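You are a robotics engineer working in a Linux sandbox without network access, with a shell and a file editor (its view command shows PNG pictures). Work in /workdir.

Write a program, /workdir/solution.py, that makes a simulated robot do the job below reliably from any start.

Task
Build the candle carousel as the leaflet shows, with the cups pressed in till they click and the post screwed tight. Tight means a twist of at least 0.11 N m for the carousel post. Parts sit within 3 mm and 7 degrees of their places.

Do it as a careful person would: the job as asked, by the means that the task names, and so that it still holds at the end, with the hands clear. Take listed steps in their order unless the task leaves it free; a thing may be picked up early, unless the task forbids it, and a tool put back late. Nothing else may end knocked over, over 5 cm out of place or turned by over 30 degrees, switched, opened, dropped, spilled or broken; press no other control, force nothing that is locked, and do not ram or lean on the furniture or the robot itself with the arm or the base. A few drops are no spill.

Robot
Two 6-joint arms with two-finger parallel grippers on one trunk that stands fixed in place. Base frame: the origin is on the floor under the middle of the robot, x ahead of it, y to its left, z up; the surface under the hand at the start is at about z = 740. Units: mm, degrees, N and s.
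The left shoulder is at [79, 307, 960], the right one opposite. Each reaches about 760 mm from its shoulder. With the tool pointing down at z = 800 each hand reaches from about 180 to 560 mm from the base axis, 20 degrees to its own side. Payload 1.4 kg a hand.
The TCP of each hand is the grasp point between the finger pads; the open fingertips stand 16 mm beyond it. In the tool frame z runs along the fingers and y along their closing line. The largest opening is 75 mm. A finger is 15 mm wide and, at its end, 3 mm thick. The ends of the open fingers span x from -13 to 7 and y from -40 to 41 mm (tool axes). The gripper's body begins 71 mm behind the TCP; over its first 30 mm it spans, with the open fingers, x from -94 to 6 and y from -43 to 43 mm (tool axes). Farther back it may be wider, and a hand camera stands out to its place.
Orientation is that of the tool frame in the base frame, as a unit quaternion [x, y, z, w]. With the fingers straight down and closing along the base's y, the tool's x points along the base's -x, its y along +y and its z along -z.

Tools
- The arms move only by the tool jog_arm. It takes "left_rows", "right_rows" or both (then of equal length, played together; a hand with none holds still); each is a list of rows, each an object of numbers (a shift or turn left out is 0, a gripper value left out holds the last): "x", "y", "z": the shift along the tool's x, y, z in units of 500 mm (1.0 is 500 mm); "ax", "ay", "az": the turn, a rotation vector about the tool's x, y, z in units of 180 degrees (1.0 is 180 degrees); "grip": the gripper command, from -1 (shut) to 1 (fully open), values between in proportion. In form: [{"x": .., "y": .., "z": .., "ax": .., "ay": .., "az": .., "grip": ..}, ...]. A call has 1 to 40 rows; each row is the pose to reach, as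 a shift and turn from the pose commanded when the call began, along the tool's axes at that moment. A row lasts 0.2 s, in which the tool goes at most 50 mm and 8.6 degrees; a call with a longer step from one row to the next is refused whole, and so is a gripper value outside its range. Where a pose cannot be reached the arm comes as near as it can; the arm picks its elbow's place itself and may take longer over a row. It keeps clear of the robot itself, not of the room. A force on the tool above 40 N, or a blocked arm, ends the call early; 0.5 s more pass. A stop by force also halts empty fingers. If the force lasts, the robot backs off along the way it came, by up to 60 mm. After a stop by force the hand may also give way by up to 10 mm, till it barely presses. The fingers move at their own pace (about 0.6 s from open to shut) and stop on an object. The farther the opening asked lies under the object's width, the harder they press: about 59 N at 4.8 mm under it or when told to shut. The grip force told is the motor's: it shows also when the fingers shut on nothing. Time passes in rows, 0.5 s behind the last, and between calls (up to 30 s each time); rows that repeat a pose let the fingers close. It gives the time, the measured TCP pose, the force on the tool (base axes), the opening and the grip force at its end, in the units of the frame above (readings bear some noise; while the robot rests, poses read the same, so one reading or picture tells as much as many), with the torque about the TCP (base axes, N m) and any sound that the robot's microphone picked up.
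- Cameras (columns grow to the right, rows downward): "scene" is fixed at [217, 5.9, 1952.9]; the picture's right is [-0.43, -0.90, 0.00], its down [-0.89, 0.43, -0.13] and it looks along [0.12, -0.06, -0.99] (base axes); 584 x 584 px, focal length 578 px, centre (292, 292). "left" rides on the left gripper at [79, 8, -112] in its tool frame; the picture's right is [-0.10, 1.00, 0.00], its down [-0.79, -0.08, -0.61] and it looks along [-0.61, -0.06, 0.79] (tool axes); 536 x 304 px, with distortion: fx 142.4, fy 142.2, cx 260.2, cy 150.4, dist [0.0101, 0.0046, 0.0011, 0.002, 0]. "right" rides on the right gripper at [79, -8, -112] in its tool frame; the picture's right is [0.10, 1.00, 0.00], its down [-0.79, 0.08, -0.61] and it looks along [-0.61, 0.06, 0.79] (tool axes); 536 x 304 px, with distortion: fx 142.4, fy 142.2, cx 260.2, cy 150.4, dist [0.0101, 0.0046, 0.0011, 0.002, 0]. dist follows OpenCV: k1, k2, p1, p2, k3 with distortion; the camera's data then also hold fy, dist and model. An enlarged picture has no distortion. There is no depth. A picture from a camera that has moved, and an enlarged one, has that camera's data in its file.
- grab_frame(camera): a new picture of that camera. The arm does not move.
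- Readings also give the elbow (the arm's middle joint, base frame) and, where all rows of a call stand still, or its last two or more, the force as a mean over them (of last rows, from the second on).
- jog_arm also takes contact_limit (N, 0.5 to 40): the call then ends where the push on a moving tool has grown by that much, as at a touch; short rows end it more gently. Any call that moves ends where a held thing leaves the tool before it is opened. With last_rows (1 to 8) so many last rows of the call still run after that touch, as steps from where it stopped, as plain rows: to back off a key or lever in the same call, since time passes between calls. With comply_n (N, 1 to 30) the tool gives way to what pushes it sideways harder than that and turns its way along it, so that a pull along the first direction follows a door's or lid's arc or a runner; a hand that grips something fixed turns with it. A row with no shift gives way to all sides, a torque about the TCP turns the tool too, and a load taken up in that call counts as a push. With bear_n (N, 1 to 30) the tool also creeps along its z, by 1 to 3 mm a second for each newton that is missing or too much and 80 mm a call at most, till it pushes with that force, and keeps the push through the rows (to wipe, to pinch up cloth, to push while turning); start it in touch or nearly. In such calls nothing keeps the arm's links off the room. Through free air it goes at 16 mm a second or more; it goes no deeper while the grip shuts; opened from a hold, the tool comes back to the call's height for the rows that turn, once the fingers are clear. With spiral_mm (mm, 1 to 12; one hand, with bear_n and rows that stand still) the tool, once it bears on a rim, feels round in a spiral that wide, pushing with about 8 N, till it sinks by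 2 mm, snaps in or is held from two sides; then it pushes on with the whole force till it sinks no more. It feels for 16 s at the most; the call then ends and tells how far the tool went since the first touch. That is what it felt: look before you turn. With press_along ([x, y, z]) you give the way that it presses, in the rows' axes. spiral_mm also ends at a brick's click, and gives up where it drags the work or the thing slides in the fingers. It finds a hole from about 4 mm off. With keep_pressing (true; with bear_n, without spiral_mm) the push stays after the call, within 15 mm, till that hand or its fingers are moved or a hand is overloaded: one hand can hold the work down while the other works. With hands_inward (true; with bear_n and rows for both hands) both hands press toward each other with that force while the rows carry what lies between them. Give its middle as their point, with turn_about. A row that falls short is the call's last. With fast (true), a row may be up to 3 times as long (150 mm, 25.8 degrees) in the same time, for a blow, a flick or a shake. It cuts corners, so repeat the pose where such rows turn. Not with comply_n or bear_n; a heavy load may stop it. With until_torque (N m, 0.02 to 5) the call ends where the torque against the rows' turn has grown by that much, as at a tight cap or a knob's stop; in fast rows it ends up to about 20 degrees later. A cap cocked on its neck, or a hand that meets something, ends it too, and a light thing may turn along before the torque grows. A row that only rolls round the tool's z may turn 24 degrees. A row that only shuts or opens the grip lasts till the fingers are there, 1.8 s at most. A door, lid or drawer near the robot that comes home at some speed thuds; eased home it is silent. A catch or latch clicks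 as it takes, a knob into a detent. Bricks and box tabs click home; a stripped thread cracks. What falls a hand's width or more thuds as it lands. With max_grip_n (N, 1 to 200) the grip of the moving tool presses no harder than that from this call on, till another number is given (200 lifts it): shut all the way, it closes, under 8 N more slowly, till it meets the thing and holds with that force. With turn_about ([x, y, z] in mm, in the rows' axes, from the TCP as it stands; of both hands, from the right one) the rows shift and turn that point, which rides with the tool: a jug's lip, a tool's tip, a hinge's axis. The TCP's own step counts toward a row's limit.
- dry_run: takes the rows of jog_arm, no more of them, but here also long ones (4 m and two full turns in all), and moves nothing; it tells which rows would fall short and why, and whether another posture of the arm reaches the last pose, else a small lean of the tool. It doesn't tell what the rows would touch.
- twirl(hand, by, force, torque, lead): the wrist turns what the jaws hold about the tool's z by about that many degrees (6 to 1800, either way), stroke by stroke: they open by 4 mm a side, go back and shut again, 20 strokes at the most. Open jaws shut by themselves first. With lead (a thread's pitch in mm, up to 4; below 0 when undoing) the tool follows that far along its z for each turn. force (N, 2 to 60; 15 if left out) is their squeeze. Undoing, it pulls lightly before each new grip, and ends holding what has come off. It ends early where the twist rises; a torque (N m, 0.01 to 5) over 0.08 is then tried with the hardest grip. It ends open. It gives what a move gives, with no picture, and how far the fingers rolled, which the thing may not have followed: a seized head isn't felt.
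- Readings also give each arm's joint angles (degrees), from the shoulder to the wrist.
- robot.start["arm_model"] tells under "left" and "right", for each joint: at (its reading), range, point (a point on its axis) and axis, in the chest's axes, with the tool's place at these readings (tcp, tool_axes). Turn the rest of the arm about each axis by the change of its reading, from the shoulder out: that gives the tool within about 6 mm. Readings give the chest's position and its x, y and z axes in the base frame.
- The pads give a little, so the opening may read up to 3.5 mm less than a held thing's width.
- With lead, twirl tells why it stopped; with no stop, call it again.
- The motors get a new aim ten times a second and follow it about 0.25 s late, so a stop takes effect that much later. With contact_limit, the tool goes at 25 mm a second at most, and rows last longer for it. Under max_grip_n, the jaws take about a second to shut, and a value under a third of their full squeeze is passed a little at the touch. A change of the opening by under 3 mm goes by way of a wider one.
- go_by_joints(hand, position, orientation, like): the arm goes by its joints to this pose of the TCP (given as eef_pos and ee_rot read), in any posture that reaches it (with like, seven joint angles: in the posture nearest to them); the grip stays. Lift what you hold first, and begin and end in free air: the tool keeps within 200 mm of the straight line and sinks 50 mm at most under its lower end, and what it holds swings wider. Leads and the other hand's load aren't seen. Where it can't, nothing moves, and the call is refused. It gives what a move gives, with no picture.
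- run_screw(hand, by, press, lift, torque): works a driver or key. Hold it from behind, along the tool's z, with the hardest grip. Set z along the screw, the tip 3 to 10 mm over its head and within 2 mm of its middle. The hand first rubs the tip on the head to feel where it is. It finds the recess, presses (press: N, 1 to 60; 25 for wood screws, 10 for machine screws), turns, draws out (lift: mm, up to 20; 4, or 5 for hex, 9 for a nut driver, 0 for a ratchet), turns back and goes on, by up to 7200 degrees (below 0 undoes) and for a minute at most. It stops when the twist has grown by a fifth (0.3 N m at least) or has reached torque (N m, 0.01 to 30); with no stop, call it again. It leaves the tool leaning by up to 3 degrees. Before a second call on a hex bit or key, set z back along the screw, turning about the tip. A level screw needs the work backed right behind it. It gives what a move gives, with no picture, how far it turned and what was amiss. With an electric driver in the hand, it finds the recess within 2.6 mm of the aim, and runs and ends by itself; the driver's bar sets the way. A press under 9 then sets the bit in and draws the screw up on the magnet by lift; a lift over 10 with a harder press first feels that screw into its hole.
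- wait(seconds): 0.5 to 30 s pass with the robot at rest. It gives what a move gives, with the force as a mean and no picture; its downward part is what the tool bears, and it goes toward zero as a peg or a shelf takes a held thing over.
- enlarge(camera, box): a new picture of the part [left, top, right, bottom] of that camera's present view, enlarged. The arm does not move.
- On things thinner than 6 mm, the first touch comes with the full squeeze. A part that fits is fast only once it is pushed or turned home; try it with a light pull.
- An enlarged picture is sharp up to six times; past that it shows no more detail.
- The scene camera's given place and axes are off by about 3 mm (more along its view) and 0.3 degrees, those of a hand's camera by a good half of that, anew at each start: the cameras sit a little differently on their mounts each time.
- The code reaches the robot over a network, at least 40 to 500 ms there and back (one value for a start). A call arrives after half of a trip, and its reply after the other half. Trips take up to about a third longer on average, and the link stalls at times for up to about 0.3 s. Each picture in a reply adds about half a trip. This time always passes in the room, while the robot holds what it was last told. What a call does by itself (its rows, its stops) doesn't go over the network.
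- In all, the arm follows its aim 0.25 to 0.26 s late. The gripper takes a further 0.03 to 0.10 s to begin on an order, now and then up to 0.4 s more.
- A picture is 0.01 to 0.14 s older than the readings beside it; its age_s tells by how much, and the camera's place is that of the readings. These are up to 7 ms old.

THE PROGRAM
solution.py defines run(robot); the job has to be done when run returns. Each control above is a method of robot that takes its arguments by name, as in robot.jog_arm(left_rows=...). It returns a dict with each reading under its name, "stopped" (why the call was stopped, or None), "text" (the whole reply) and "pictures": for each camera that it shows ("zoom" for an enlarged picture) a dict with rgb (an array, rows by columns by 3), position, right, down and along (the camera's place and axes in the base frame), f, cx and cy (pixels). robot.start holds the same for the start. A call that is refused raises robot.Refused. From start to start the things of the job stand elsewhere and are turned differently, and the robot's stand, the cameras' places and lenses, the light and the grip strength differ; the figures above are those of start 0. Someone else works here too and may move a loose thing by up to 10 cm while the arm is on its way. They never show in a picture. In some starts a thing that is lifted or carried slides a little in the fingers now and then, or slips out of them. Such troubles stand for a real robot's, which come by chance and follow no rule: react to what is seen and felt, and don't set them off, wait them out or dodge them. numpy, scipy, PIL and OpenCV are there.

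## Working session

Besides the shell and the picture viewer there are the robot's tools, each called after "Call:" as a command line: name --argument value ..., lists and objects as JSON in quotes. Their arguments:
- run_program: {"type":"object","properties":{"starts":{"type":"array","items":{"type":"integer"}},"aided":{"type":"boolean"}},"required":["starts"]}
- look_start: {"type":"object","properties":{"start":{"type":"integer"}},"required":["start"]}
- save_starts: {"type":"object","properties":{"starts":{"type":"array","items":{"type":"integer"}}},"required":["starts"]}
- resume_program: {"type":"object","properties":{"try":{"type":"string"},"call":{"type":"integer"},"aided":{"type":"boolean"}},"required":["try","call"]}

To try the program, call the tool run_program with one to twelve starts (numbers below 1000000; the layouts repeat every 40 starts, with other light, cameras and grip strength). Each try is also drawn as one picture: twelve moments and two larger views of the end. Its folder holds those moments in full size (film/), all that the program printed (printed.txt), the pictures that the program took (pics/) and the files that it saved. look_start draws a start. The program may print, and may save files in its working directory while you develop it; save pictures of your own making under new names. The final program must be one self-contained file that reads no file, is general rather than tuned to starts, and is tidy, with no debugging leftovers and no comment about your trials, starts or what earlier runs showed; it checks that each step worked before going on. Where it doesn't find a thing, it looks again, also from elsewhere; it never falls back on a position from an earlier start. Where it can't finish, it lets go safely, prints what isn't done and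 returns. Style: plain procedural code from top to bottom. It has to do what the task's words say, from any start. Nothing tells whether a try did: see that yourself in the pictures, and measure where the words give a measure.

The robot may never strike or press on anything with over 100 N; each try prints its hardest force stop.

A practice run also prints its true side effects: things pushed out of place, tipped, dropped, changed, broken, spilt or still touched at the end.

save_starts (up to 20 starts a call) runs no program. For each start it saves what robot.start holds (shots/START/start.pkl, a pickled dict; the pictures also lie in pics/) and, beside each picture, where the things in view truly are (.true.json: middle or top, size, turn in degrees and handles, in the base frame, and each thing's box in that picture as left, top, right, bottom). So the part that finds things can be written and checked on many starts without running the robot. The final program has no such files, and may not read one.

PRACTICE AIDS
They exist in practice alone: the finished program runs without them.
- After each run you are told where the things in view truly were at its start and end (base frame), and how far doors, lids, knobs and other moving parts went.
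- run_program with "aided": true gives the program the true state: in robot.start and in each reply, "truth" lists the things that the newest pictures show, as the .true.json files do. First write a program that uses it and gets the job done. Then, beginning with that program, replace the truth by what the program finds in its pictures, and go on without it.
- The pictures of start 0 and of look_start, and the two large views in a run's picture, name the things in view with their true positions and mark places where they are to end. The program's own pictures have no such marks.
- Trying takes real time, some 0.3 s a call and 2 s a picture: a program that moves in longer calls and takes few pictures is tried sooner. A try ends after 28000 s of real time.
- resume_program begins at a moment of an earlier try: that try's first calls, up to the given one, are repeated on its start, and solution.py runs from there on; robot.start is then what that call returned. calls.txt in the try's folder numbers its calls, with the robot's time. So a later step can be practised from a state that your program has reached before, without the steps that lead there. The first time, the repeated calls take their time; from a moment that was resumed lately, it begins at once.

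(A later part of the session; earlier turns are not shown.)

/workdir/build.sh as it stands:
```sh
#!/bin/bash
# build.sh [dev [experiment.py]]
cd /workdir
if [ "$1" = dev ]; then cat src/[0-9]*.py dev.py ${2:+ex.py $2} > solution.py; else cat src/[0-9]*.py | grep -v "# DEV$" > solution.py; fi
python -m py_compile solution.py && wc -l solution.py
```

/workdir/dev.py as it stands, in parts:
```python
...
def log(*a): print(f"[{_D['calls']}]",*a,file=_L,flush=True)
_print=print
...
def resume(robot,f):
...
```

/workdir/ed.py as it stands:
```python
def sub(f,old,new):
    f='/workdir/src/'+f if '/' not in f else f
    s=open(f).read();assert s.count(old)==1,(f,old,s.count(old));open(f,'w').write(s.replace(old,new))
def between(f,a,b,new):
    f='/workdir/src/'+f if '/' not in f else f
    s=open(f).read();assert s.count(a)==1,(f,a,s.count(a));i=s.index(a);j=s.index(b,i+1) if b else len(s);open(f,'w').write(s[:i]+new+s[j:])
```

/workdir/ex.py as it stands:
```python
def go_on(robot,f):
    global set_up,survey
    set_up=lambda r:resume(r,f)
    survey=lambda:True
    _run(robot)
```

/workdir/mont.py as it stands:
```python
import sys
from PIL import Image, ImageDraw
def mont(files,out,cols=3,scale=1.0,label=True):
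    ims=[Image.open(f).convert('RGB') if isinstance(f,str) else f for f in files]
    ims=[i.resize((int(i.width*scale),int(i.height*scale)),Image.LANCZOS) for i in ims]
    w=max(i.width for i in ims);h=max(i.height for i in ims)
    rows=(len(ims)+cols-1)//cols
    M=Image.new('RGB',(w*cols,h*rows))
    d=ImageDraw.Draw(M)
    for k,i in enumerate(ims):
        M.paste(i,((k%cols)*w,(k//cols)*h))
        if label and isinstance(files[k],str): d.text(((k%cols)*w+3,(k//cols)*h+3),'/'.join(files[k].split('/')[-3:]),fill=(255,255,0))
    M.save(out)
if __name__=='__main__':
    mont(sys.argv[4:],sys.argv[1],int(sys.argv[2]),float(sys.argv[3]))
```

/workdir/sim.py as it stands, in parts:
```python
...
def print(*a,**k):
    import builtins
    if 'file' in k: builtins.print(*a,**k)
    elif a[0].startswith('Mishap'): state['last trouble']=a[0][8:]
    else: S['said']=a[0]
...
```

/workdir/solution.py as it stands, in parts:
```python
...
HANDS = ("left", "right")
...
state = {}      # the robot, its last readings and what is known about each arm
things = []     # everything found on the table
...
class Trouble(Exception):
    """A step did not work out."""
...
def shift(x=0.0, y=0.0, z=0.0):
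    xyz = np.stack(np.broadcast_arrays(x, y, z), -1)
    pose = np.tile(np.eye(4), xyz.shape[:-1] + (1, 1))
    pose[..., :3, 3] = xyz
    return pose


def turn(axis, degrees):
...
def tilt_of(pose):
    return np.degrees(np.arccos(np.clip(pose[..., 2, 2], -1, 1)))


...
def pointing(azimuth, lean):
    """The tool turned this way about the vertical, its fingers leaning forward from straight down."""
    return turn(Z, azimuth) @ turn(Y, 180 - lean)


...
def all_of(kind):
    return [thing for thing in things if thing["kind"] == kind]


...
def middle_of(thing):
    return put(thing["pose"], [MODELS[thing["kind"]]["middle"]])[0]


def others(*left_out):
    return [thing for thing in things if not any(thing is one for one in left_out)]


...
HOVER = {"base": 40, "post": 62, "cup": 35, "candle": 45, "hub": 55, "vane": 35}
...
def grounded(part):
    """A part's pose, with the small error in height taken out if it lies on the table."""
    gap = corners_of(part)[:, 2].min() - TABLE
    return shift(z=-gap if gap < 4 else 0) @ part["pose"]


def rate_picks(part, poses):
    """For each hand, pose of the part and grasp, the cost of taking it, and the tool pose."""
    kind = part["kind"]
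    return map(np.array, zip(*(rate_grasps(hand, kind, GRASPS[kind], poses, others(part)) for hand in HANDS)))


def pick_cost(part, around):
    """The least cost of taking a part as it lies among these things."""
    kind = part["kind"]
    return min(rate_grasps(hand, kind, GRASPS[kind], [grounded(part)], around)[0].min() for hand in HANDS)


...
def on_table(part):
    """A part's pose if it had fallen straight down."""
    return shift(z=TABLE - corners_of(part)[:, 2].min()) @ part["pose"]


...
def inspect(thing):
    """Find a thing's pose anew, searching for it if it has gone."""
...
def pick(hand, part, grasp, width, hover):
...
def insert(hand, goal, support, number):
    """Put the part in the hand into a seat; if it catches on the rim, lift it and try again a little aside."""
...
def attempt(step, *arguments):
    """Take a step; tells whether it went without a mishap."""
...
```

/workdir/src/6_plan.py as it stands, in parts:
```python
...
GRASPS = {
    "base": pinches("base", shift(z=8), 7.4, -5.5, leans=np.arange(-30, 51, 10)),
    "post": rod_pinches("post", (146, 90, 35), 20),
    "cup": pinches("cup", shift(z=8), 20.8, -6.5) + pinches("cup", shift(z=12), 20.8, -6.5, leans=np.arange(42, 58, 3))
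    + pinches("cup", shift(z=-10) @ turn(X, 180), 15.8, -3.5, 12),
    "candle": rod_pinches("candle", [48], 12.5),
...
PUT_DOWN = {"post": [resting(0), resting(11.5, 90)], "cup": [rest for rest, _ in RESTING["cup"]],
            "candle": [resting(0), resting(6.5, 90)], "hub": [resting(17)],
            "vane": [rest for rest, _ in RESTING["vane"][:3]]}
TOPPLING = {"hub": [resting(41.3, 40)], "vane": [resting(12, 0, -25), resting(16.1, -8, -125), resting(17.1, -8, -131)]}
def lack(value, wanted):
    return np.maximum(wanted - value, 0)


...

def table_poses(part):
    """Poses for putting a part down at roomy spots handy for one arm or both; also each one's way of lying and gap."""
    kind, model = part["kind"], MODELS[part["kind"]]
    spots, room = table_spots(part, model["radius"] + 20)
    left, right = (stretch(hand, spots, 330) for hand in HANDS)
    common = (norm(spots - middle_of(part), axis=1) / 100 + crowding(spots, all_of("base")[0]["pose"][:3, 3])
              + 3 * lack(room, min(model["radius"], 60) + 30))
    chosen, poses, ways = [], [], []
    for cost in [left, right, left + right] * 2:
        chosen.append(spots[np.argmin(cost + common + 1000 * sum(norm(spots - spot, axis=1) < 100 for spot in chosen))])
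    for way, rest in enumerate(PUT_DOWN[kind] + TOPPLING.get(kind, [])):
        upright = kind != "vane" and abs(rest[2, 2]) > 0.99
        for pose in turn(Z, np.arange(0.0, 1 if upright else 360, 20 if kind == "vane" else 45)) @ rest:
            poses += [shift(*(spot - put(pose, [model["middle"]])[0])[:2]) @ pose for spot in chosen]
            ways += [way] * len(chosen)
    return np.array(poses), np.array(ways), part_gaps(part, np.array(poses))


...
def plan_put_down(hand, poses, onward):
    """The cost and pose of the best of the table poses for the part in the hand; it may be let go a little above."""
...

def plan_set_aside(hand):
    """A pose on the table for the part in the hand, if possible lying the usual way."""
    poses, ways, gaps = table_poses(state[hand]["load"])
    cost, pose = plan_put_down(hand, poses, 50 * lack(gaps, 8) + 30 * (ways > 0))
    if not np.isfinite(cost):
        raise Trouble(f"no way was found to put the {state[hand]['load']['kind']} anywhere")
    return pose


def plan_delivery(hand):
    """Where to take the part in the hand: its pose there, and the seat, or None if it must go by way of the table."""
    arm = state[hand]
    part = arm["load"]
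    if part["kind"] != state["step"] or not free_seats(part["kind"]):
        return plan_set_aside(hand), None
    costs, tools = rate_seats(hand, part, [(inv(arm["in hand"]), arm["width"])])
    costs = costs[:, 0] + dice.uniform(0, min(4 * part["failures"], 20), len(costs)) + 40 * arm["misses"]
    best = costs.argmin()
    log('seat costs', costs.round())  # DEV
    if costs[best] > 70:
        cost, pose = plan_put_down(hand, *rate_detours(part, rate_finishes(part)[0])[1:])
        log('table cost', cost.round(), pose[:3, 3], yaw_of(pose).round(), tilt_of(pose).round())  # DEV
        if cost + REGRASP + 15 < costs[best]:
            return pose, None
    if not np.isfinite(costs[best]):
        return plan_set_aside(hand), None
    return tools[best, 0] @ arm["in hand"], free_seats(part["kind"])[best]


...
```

```bash
cd /workdir; grep -n "DEV\|log(" solution.py; P=runs/056_start79/pics; F=$(ls $P/*_zoom.png | sed 's/.*\///' | sort -n | tail -8 | sed "s#^#$P/#"); python mont.py v/a.png 4 0.7 $F; tail -52 runs/056_start79/calls.txt | awk '{printf "%s:%s:%s ", $1,$2,substr($4,1,3)}'; echo; for f in $F; do cat ${f%.png}.json; echo; done
```

```text
316:    log = np.log(cv2.GaussianBlur(rgb.astype(np.float32), (0, 0), 0.8) + 6)
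317:    blueness = np.where(log.max(2) < np.log(230), log[..., 2] - log[..., 0], -9)
598:1294.9:enl 599:1297.4:jog 600:1300.1:jog 601:1300.5:enl 602:1301.6:enl 603:1303.7:jog 604:1305.2:jog 605:1306.7:jog 606:1307.1:enl 607:1310.1:jog 608:1312.8:jog 609:1313.2:enl 610:1314.3:enl 611:1316.4:jog 612:1317.9:jog 613:1319.2:jog 614:1320.5:jog 615:1321.8:jog 616:1325.9:jog 617:1327.6:jog 618:1329.5:jog 619:1330.8:jog 620:1333.3:jog 621:1333.7:enl 622:1338.2:jog 623:1341.1:jog 624:1341.5:enl 625:1347.2:jog 626:1351.3:jog 627:1351.7:enl 628:1353.4:jog 629:1355.1:jog 630:1355.5:enl 631:1357.2:jog 632:1358.5:jog 633:1359.8:jog 634:1361.8:jog 635:1362.2:enl 636:1372.8:wai 637:1379.8:wai 638:1386.9:wai 639:1393.8:wai 640:1400.6:wai 641:1407.8:wai 642:1414.4:wai 643:1420.5:wai 644:1427.4:wai 645:1434.2:wai 646:1441.5:wai 647:1448.9:wai 648:1454.8:wai 649:1457.7:wai 
{"position": [267.7, -95.1, 1083.9], "right": [-0.8526, 0.5161, -0.0821], "down": [0.2192, 0.4958, 0.8404], "along": [0.4744, 0.6984, -0.5359], "f": 454.8, "cx": 269.4, "cy": 257.4, "age_s": 0.053}
{"position": [224.3, -58.6, 1101.8], "right": [-0.9378, 0.3362, -0.0867], "down": [0.1133, 0.5324, 0.8388], "along": [0.3281, 0.7768, -0.5374], "f": 505.5, "cx": 412.3, "cy": 530.7, "age_s": 0.033}
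{"position": [224.3, -58.6, 1101.8], "right": [-0.9378, 0.3362, -0.0867], "down": [0.1133, 0.5324, 0.8388], "along": [0.3282, 0.7768, -0.5374], "f": 514.7, "cx": 449.8, "cy": 507.3, "age_s": 0.035}
{"position": [266.9, -95.8, 1101.1], "right": [-0.8525, 0.5158, -0.0846], "down": [0.2135, 0.4912, 0.8445], "along": [0.4771, 0.7019, -0.5289], "f": 483.8, "cx": 267.3, "cy": 372.1, "age_s": 0.024}
{"position": [369.6, 408.7, 959.5], "right": [-0.2383, 0.9711, 0.013], "down": [0.8356, 0.1981, 0.5125], "along": [0.495, 0.1329, -0.8586], "f": 643.0, "cx": 254.9, "cy": 495.9, "age_s": 0.031}
{"position": [377.3, 351.5, 897.9], "right": [-0.9607, -0.2756, -0.0319], "down": [-0.2164, 0.6717, 0.7085], "along": [-0.1739, 0.6876, -0.705], "f": 430.1, "cx": 302.0, "cy": 325.6, "age_s": 0.025}
{"position": [375.7, 351.7, 874.5], "right": [-0.9607, -0.2736, -0.0474], "down": [-0.226, 0.6711, 0.7061], "along": [-0.1613, 0.6891, -0.7066], "f": 435.9, "cx": 303.5, "cy": 301.6, "age_s": 0.023}
{"position": [376.7, 350.1, 898.8], "right": [-0.9587, -0.2791, -0.0549], "down": [-0.234, 0.664, 0.7101], "along": [-0.1619, 0.6936, -0.7019], "f": 380.9, "cx": 298.6, "cy": 270.8, "age_s": 0.032}
```

View /workdir/v/a.png

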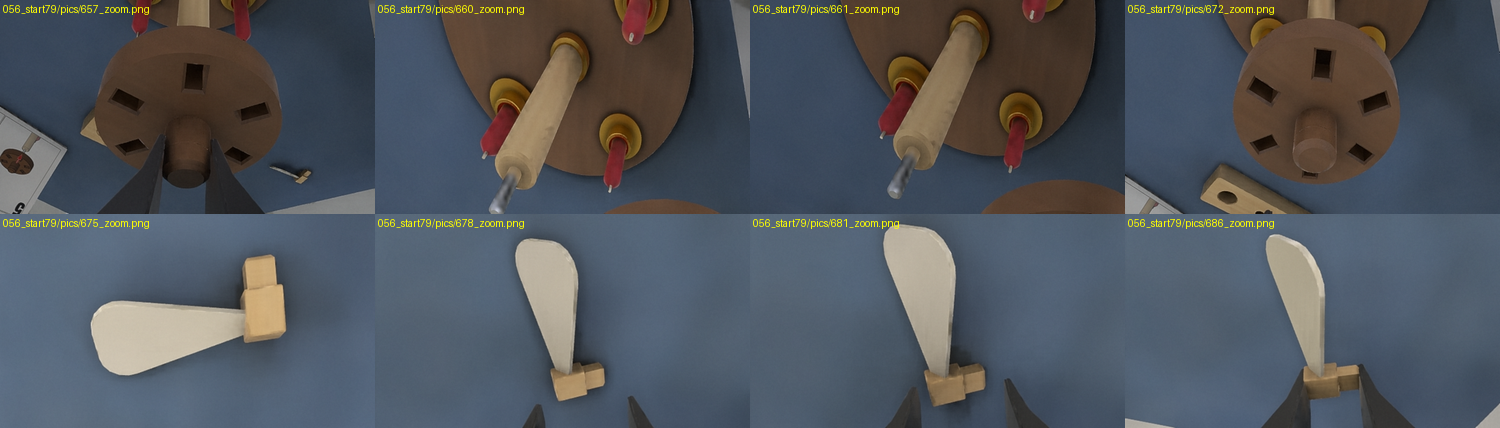

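View /workdir/runs/056_start79/film.png

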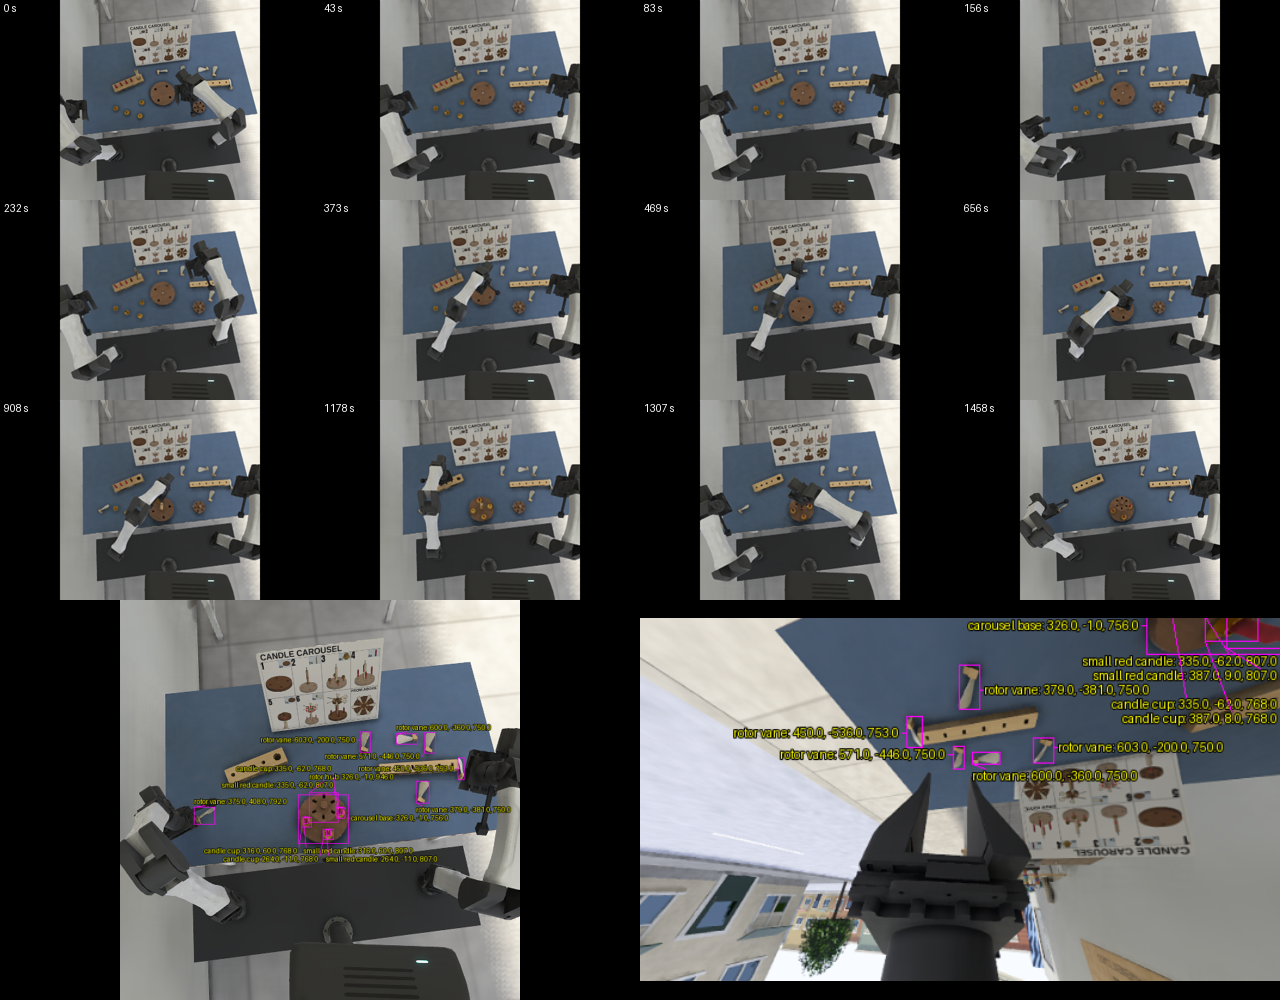

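View /workdir/runs/056_start73/film.png

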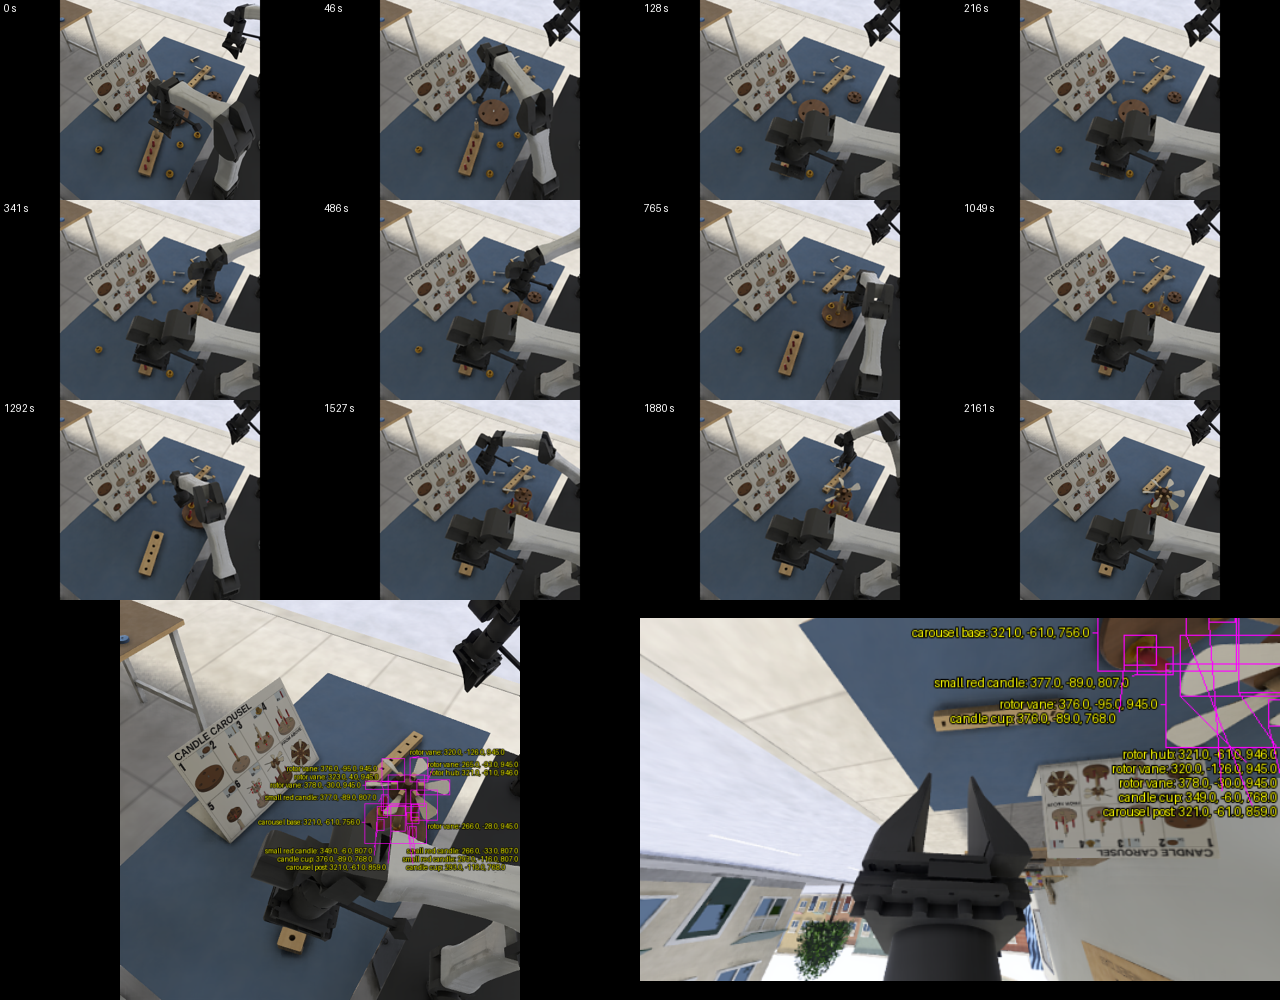

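View /workdir/runs/056_start78/film.png

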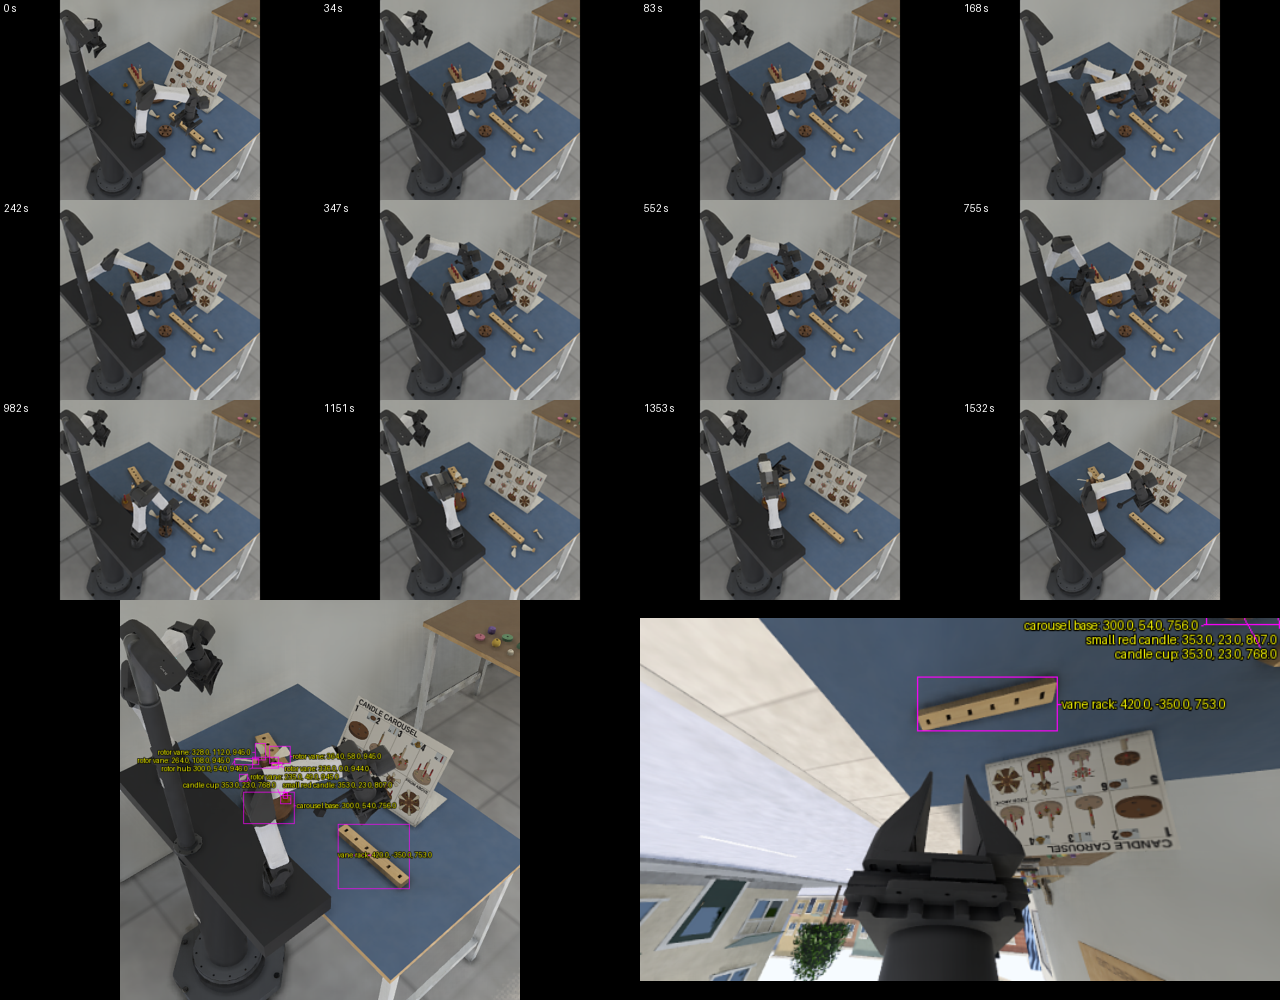

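```bash
cd /workdir; cat > /tmp/p.py <<'E'
exec(open('/workdir/ed.py').read())
sub('6_plan.py','def table_poses(part):','def table_poses(part, rests=None):')
sub('6_plan.py','enumerate(PUT_DOWN[kind] + TOPPLING.get(kind, [])):','enumerate(rests or PUT_DOWN[kind] + TOPPLING.get(kind, [])):')
between('6_plan.py','def plan_set_aside(hand):','def plan_delivery(','''def plan_set_aside(hand):
    """A pose on the table for the part in the hand: if possible lying in one of the usual ways, else as it hangs."""
    part = state[hand]["load"]
    for rests in (None, [shift(*-part["pose"][:2, 3]) @ on_table(part)]):
        poses, ways, gaps = table_poses(part, rests)
        cost, pose = plan_put_down(hand, poses, 50 * lack(gaps, 8) + 30 * (ways > 0))
        if np.isfinite(cost):
            return pose
    raise Trouble(f"no way was found to put the {part['kind']} anywhere")


''')
E
python /tmp/p.py; ./build.sh; python /tmp/lint.py; diff old/solution_final.py solution.py; ls runs/055_start33/cp*; cat > /tmp/t.py <<'E'
import pickle,sys,glob,numpy as np
sys.path.insert(0,'/workdir')
import importlib.util
def load(f):
    sp=importlib.util.spec_from_file_location('m',f);m=importlib.util.module_from_spec(sp);sp.loader.exec_module(m);return m
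old,new=load('/workdir/old/solution_final.py'),load('/workdir/solution.py')
f=sorted(glob.glob('/workdir/runs/055_start33/cp*.pkl'),key=lambda s:int(s.split('cp')[-1][:-4]))[0]
res={}
for name,m in(('old',old),('new',new)):
    s,t,_=pickle.load(open(f,'rb'));m.state.update(s);m.things[:]=t;v=m.all_of('vane')[0];out=[]
    for g,w in [x for x in m.GRASPS['vane'] if x[1]==31][::4]:
        for pitch in(-45,-30,0,30,45):
            ih=m.shift(z=10)@m.turn(m.Y,float(pitch))@m.shift(z=-10)@m.inv(g)
            tool=m.shift(375,408,800)@m.pointing(20,10);v['pose']=tool@ih
            m.state['left'].update({'load':v,'in hand':ih,'width':w})
            try: out.append(m.plan_set_aside('left'))
            except m.Trouble: out.append(None)
    res[name]=out;print(name,len(out),'without a way:',sum(o is None for o in out))
print('same where the old one had a way:',all(np.allclose(a,b) for a,b in zip(res['old'],res['new']) if a is not None))
E
timeout 150 python /tmp/t.py
python - <<'E'
import glob,re
from mont import mont
fs=[]
for s in (71,73,77,78):
    z=sorted(glob.glob(f'runs/056_start{s}/pics/*_zoom.png'),key=lambda f:int(f.split('/')[-1].split('_')[0]))
    fs+=[z[k] for k in(-7,-5,-3,-1)]
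mont(fs,'v/a.png',4,0.65)
E
```

```text
2389 solution.py
unused top ['run']
dups set()
1448c1448
< def table_poses(part):
---
> def table_poses(part, rests=None):
1458c1458
<     for way, rest in enumerate(PUT_DOWN[kind] + TOPPLING.get(kind, [])):
---
>     for way, rest in enumerate(rests or PUT_DOWN[kind] + TOPPLING.get(kind, [])):
1600,1605c1600,1607
<     """A pose on the table for the part in the hand, if possible lying the usual way."""
<     poses, ways, gaps = table_poses(state[hand]["load"])
<     cost, pose = plan_put_down(hand, poses, 50 * lack(gaps, 8) + 30 * (ways > 0))
<     if not np.isfinite(cost):
<         raise Trouble(f"no way was found to put the {state[hand]['load']['kind']} anywhere")
<     return pose
---
>     """A pose on the table for the part in the hand: if possible lying in one of the usual ways, else as it hangs."""
>     part = state[hand]["load"]
>     for rests in (None, [shift(*-part["pose"][:2, 3]) @ on_table(part)]):
>         poses, ways, gaps = table_poses(part, rests)
>         cost, pose = plan_put_down(hand, poses, 50 * lack(gaps, 8) + 30 * (ways > 0))
>         if np.isfinite(cost):
>             return pose
>     raise Trouble(f"no way was found to put the {part['kind']} anywhere")
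runs/055_start33/cp129.pkl
runs/055_start33/cp238.pkl
runs/055_start33/cp67.pkl
runs/055_start33/cp95.pkl
runs/055_start33/cp98.pkl
old 25 without a way: 5
new 25 without a way: 0
same where the old one had a way: True
```

View /workdir/v/a.png

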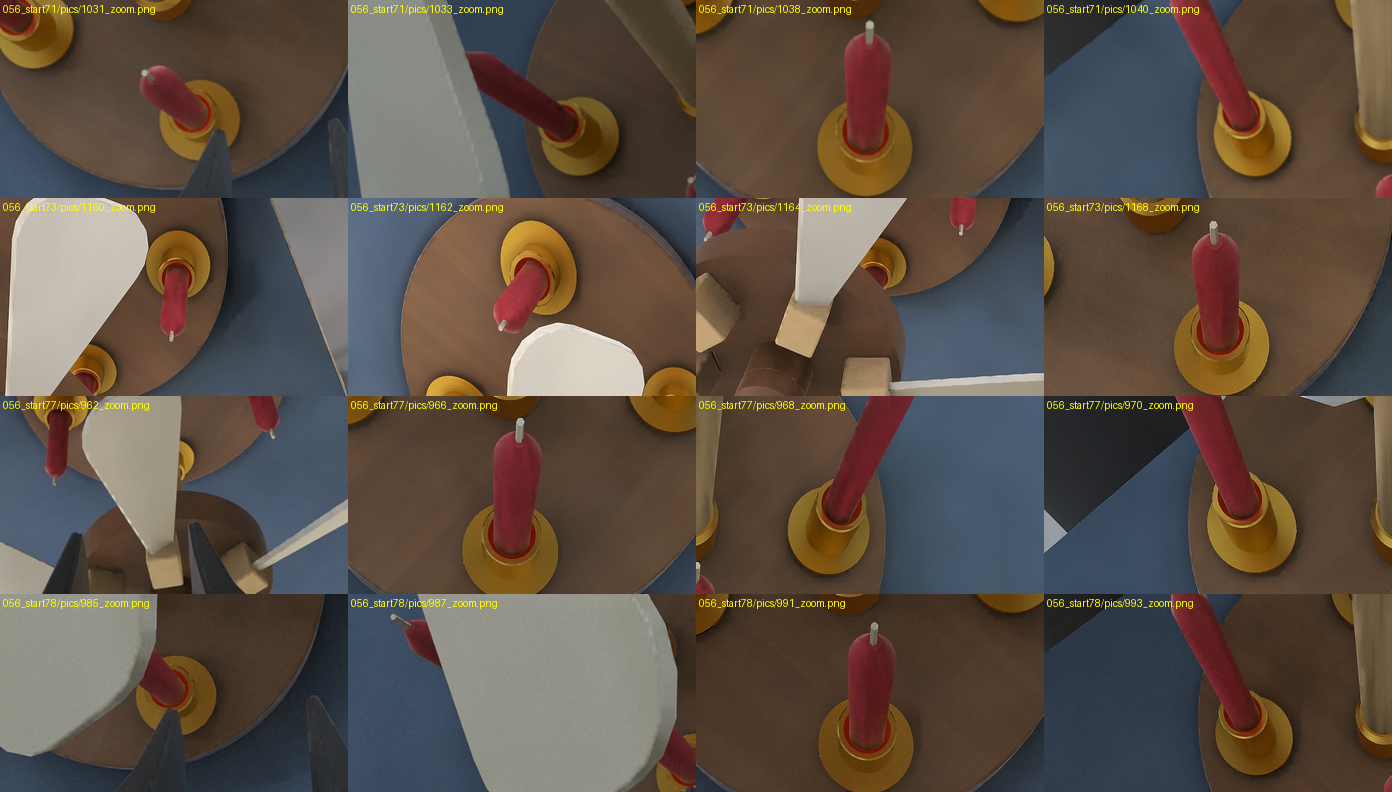

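```bash
cd /workdir; cp solution.py old/solution_final2.py; cat > e23.py <<'E'
def experiment(robot):
    global plan_put_down
    resume(robot,'/workdir/runs/055_start33/cp67.pkl');state['step']='post'
    vane=min((v for v in all_of('vane') if tilt_of(v['pose'])>40),key=lambda v:pick_cost(v,others(v)))
    inspect(vane)
    pose=grounded(vane);picks,tools=rate_picks(vane,[pose]);picks=picks[:,0]+[0 if w==31 else 200 for _,w in GRASPS['vane']]
    side,k=np.unravel_index(picks.argmin(),picks.shape);hand=HANDS[side];log('grasp',hand,k,picks.min())
    pick(hand,vane,inv(pose)@tools[side,0,k],GRASPS['vane'][k][1],HOVER['vane'])
    _p=plan_put_down
    def plan_put_down(*a):
        global plan_put_down
        plan_put_down=_p
        return np.inf,None
    _print('deliver',attempt(deliver,hand),'goal',middle_of(vane).round())
    _print('inspect',attempt(inspect,vane),'found',middle_of(vane).round())
    for h in HANDS: attempt(clear_hand,h)
E
./build.sh dev e23.py
```

```text
2535 solution.py
```

Call:
resume_program --try "055_start33" --call 67

```text
start 33: the program ran to its end; ended at 215 s after 26 calls; force stops 0; side effects: none; picture: runs/057_start33/film.png
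truly, at the start (base frame, mm): carousel base middle [447.0, -1.0, 756.0], turned -88.0 degrees; small red candle middle [392.0, 359.0, 788.0], turned -74.0 degrees; small red candle middle [403.0, 320.0, 788.0], turned -74.0 degrees; small red candle middle [414.0, 282.0, 788.0], turned -74.0 degrees; small red candle middle [425.0, 243.0, 788.0], turned -74.0 degrees; rotor hub middle [287.0, -238.0, 762.0], turned 18.0 degrees; rotor vane middle [596.0, -192.0, 750.0], turned -158.0 degrees; rotor vane middle [613.0, -16.0, 750.0], turned -30.0 degrees; rotor vane middle [578.0, -305.0, 750.0], turned -156.0 degrees; rotor vane middle [552.0, -507.0, 750.0], turned -113.0 degrees; rotor vane middle [470.0, -401.0, 770.0], turned -8.0 degrees; rotor vane middle [388.0, -387.0, 750.0], turned 37.0 degrees; candle cup middle [655.0, 407.0, 754.0], turned 91.0 degrees; candle cup middle [286.0, 314.0, 754.0], turned 56.0 degrees; candle cup middle [264.0, 59.0, 754.0], turned 133.0 degrees; candle cup middle [316.0, 158.0, 754.0], turned -179.0 degrees
truly, at the end (base frame, mm): carousel base middle [447.0, -1.0, 756.0], turned -88.0 degrees; small red candle middle [392.0, 359.0, 788.0], turned -74.0 degrees; small red candle middle [403.0, 320.0, 788.0], turned -74.0 degrees; small red candle middle [414.0, 282.0, 788.0], turned -74.0 degrees; small red candle middle [425.0, 243.0, 788.0], turned -74.0 degrees; rotor hub middle [287.0, -238.0, 762.0], turned 18.0 degrees; rotor vane middle [596.0, -192.0, 750.0], turned -158.0 degrees; rotor vane middle [613.0, -16.0, 750.0], turned -30.0 degrees; rotor vane middle [578.0, -305.0, 750.0], turned -156.0 degrees; rotor vane middle [552.0, -507.0, 750.0], turned -113.0 degrees; rotor vane middle [470.0, -401.0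, 770.0], turned -8.0 degrees; rotor vane middle [338.0, -121.0, 750.0], turned 37.0 degrees; candle cup middle [655.0, 407.0, 754.0], turned 91.0 degrees; candle cup middle [286.0, 314.0, 754.0], turned 56.0 degrees; candle cup middle [264.0, 59.0, 754.0], turned 133.0 degrees; candle cup middle [316.0, 158.0, 754.0], turned -179.0 degrees
deliver True goal [ 338. -121.  750.]
inspect True found [ 337. -122.  749.]
```

```bash
cd /workdir; ./build.sh; cmp solution.py old/solution_final2.py && echo final build restored
```

```text
2389 solution.py
final build restored
```

```bash
cd /workdir; grep -nE "open\(|pickle|imread|truth|DEV" solution.py; awk 'length>120' solution.py | wc -l; timeout 200 python sim.py 0-1 0 0 2>&1 | tail -6 | cut -c1-200; cmp solution.py old/solution_final2.py && echo final in place
```

```text
0
0 ok c838 p19 t6 116s pop
final in place
```

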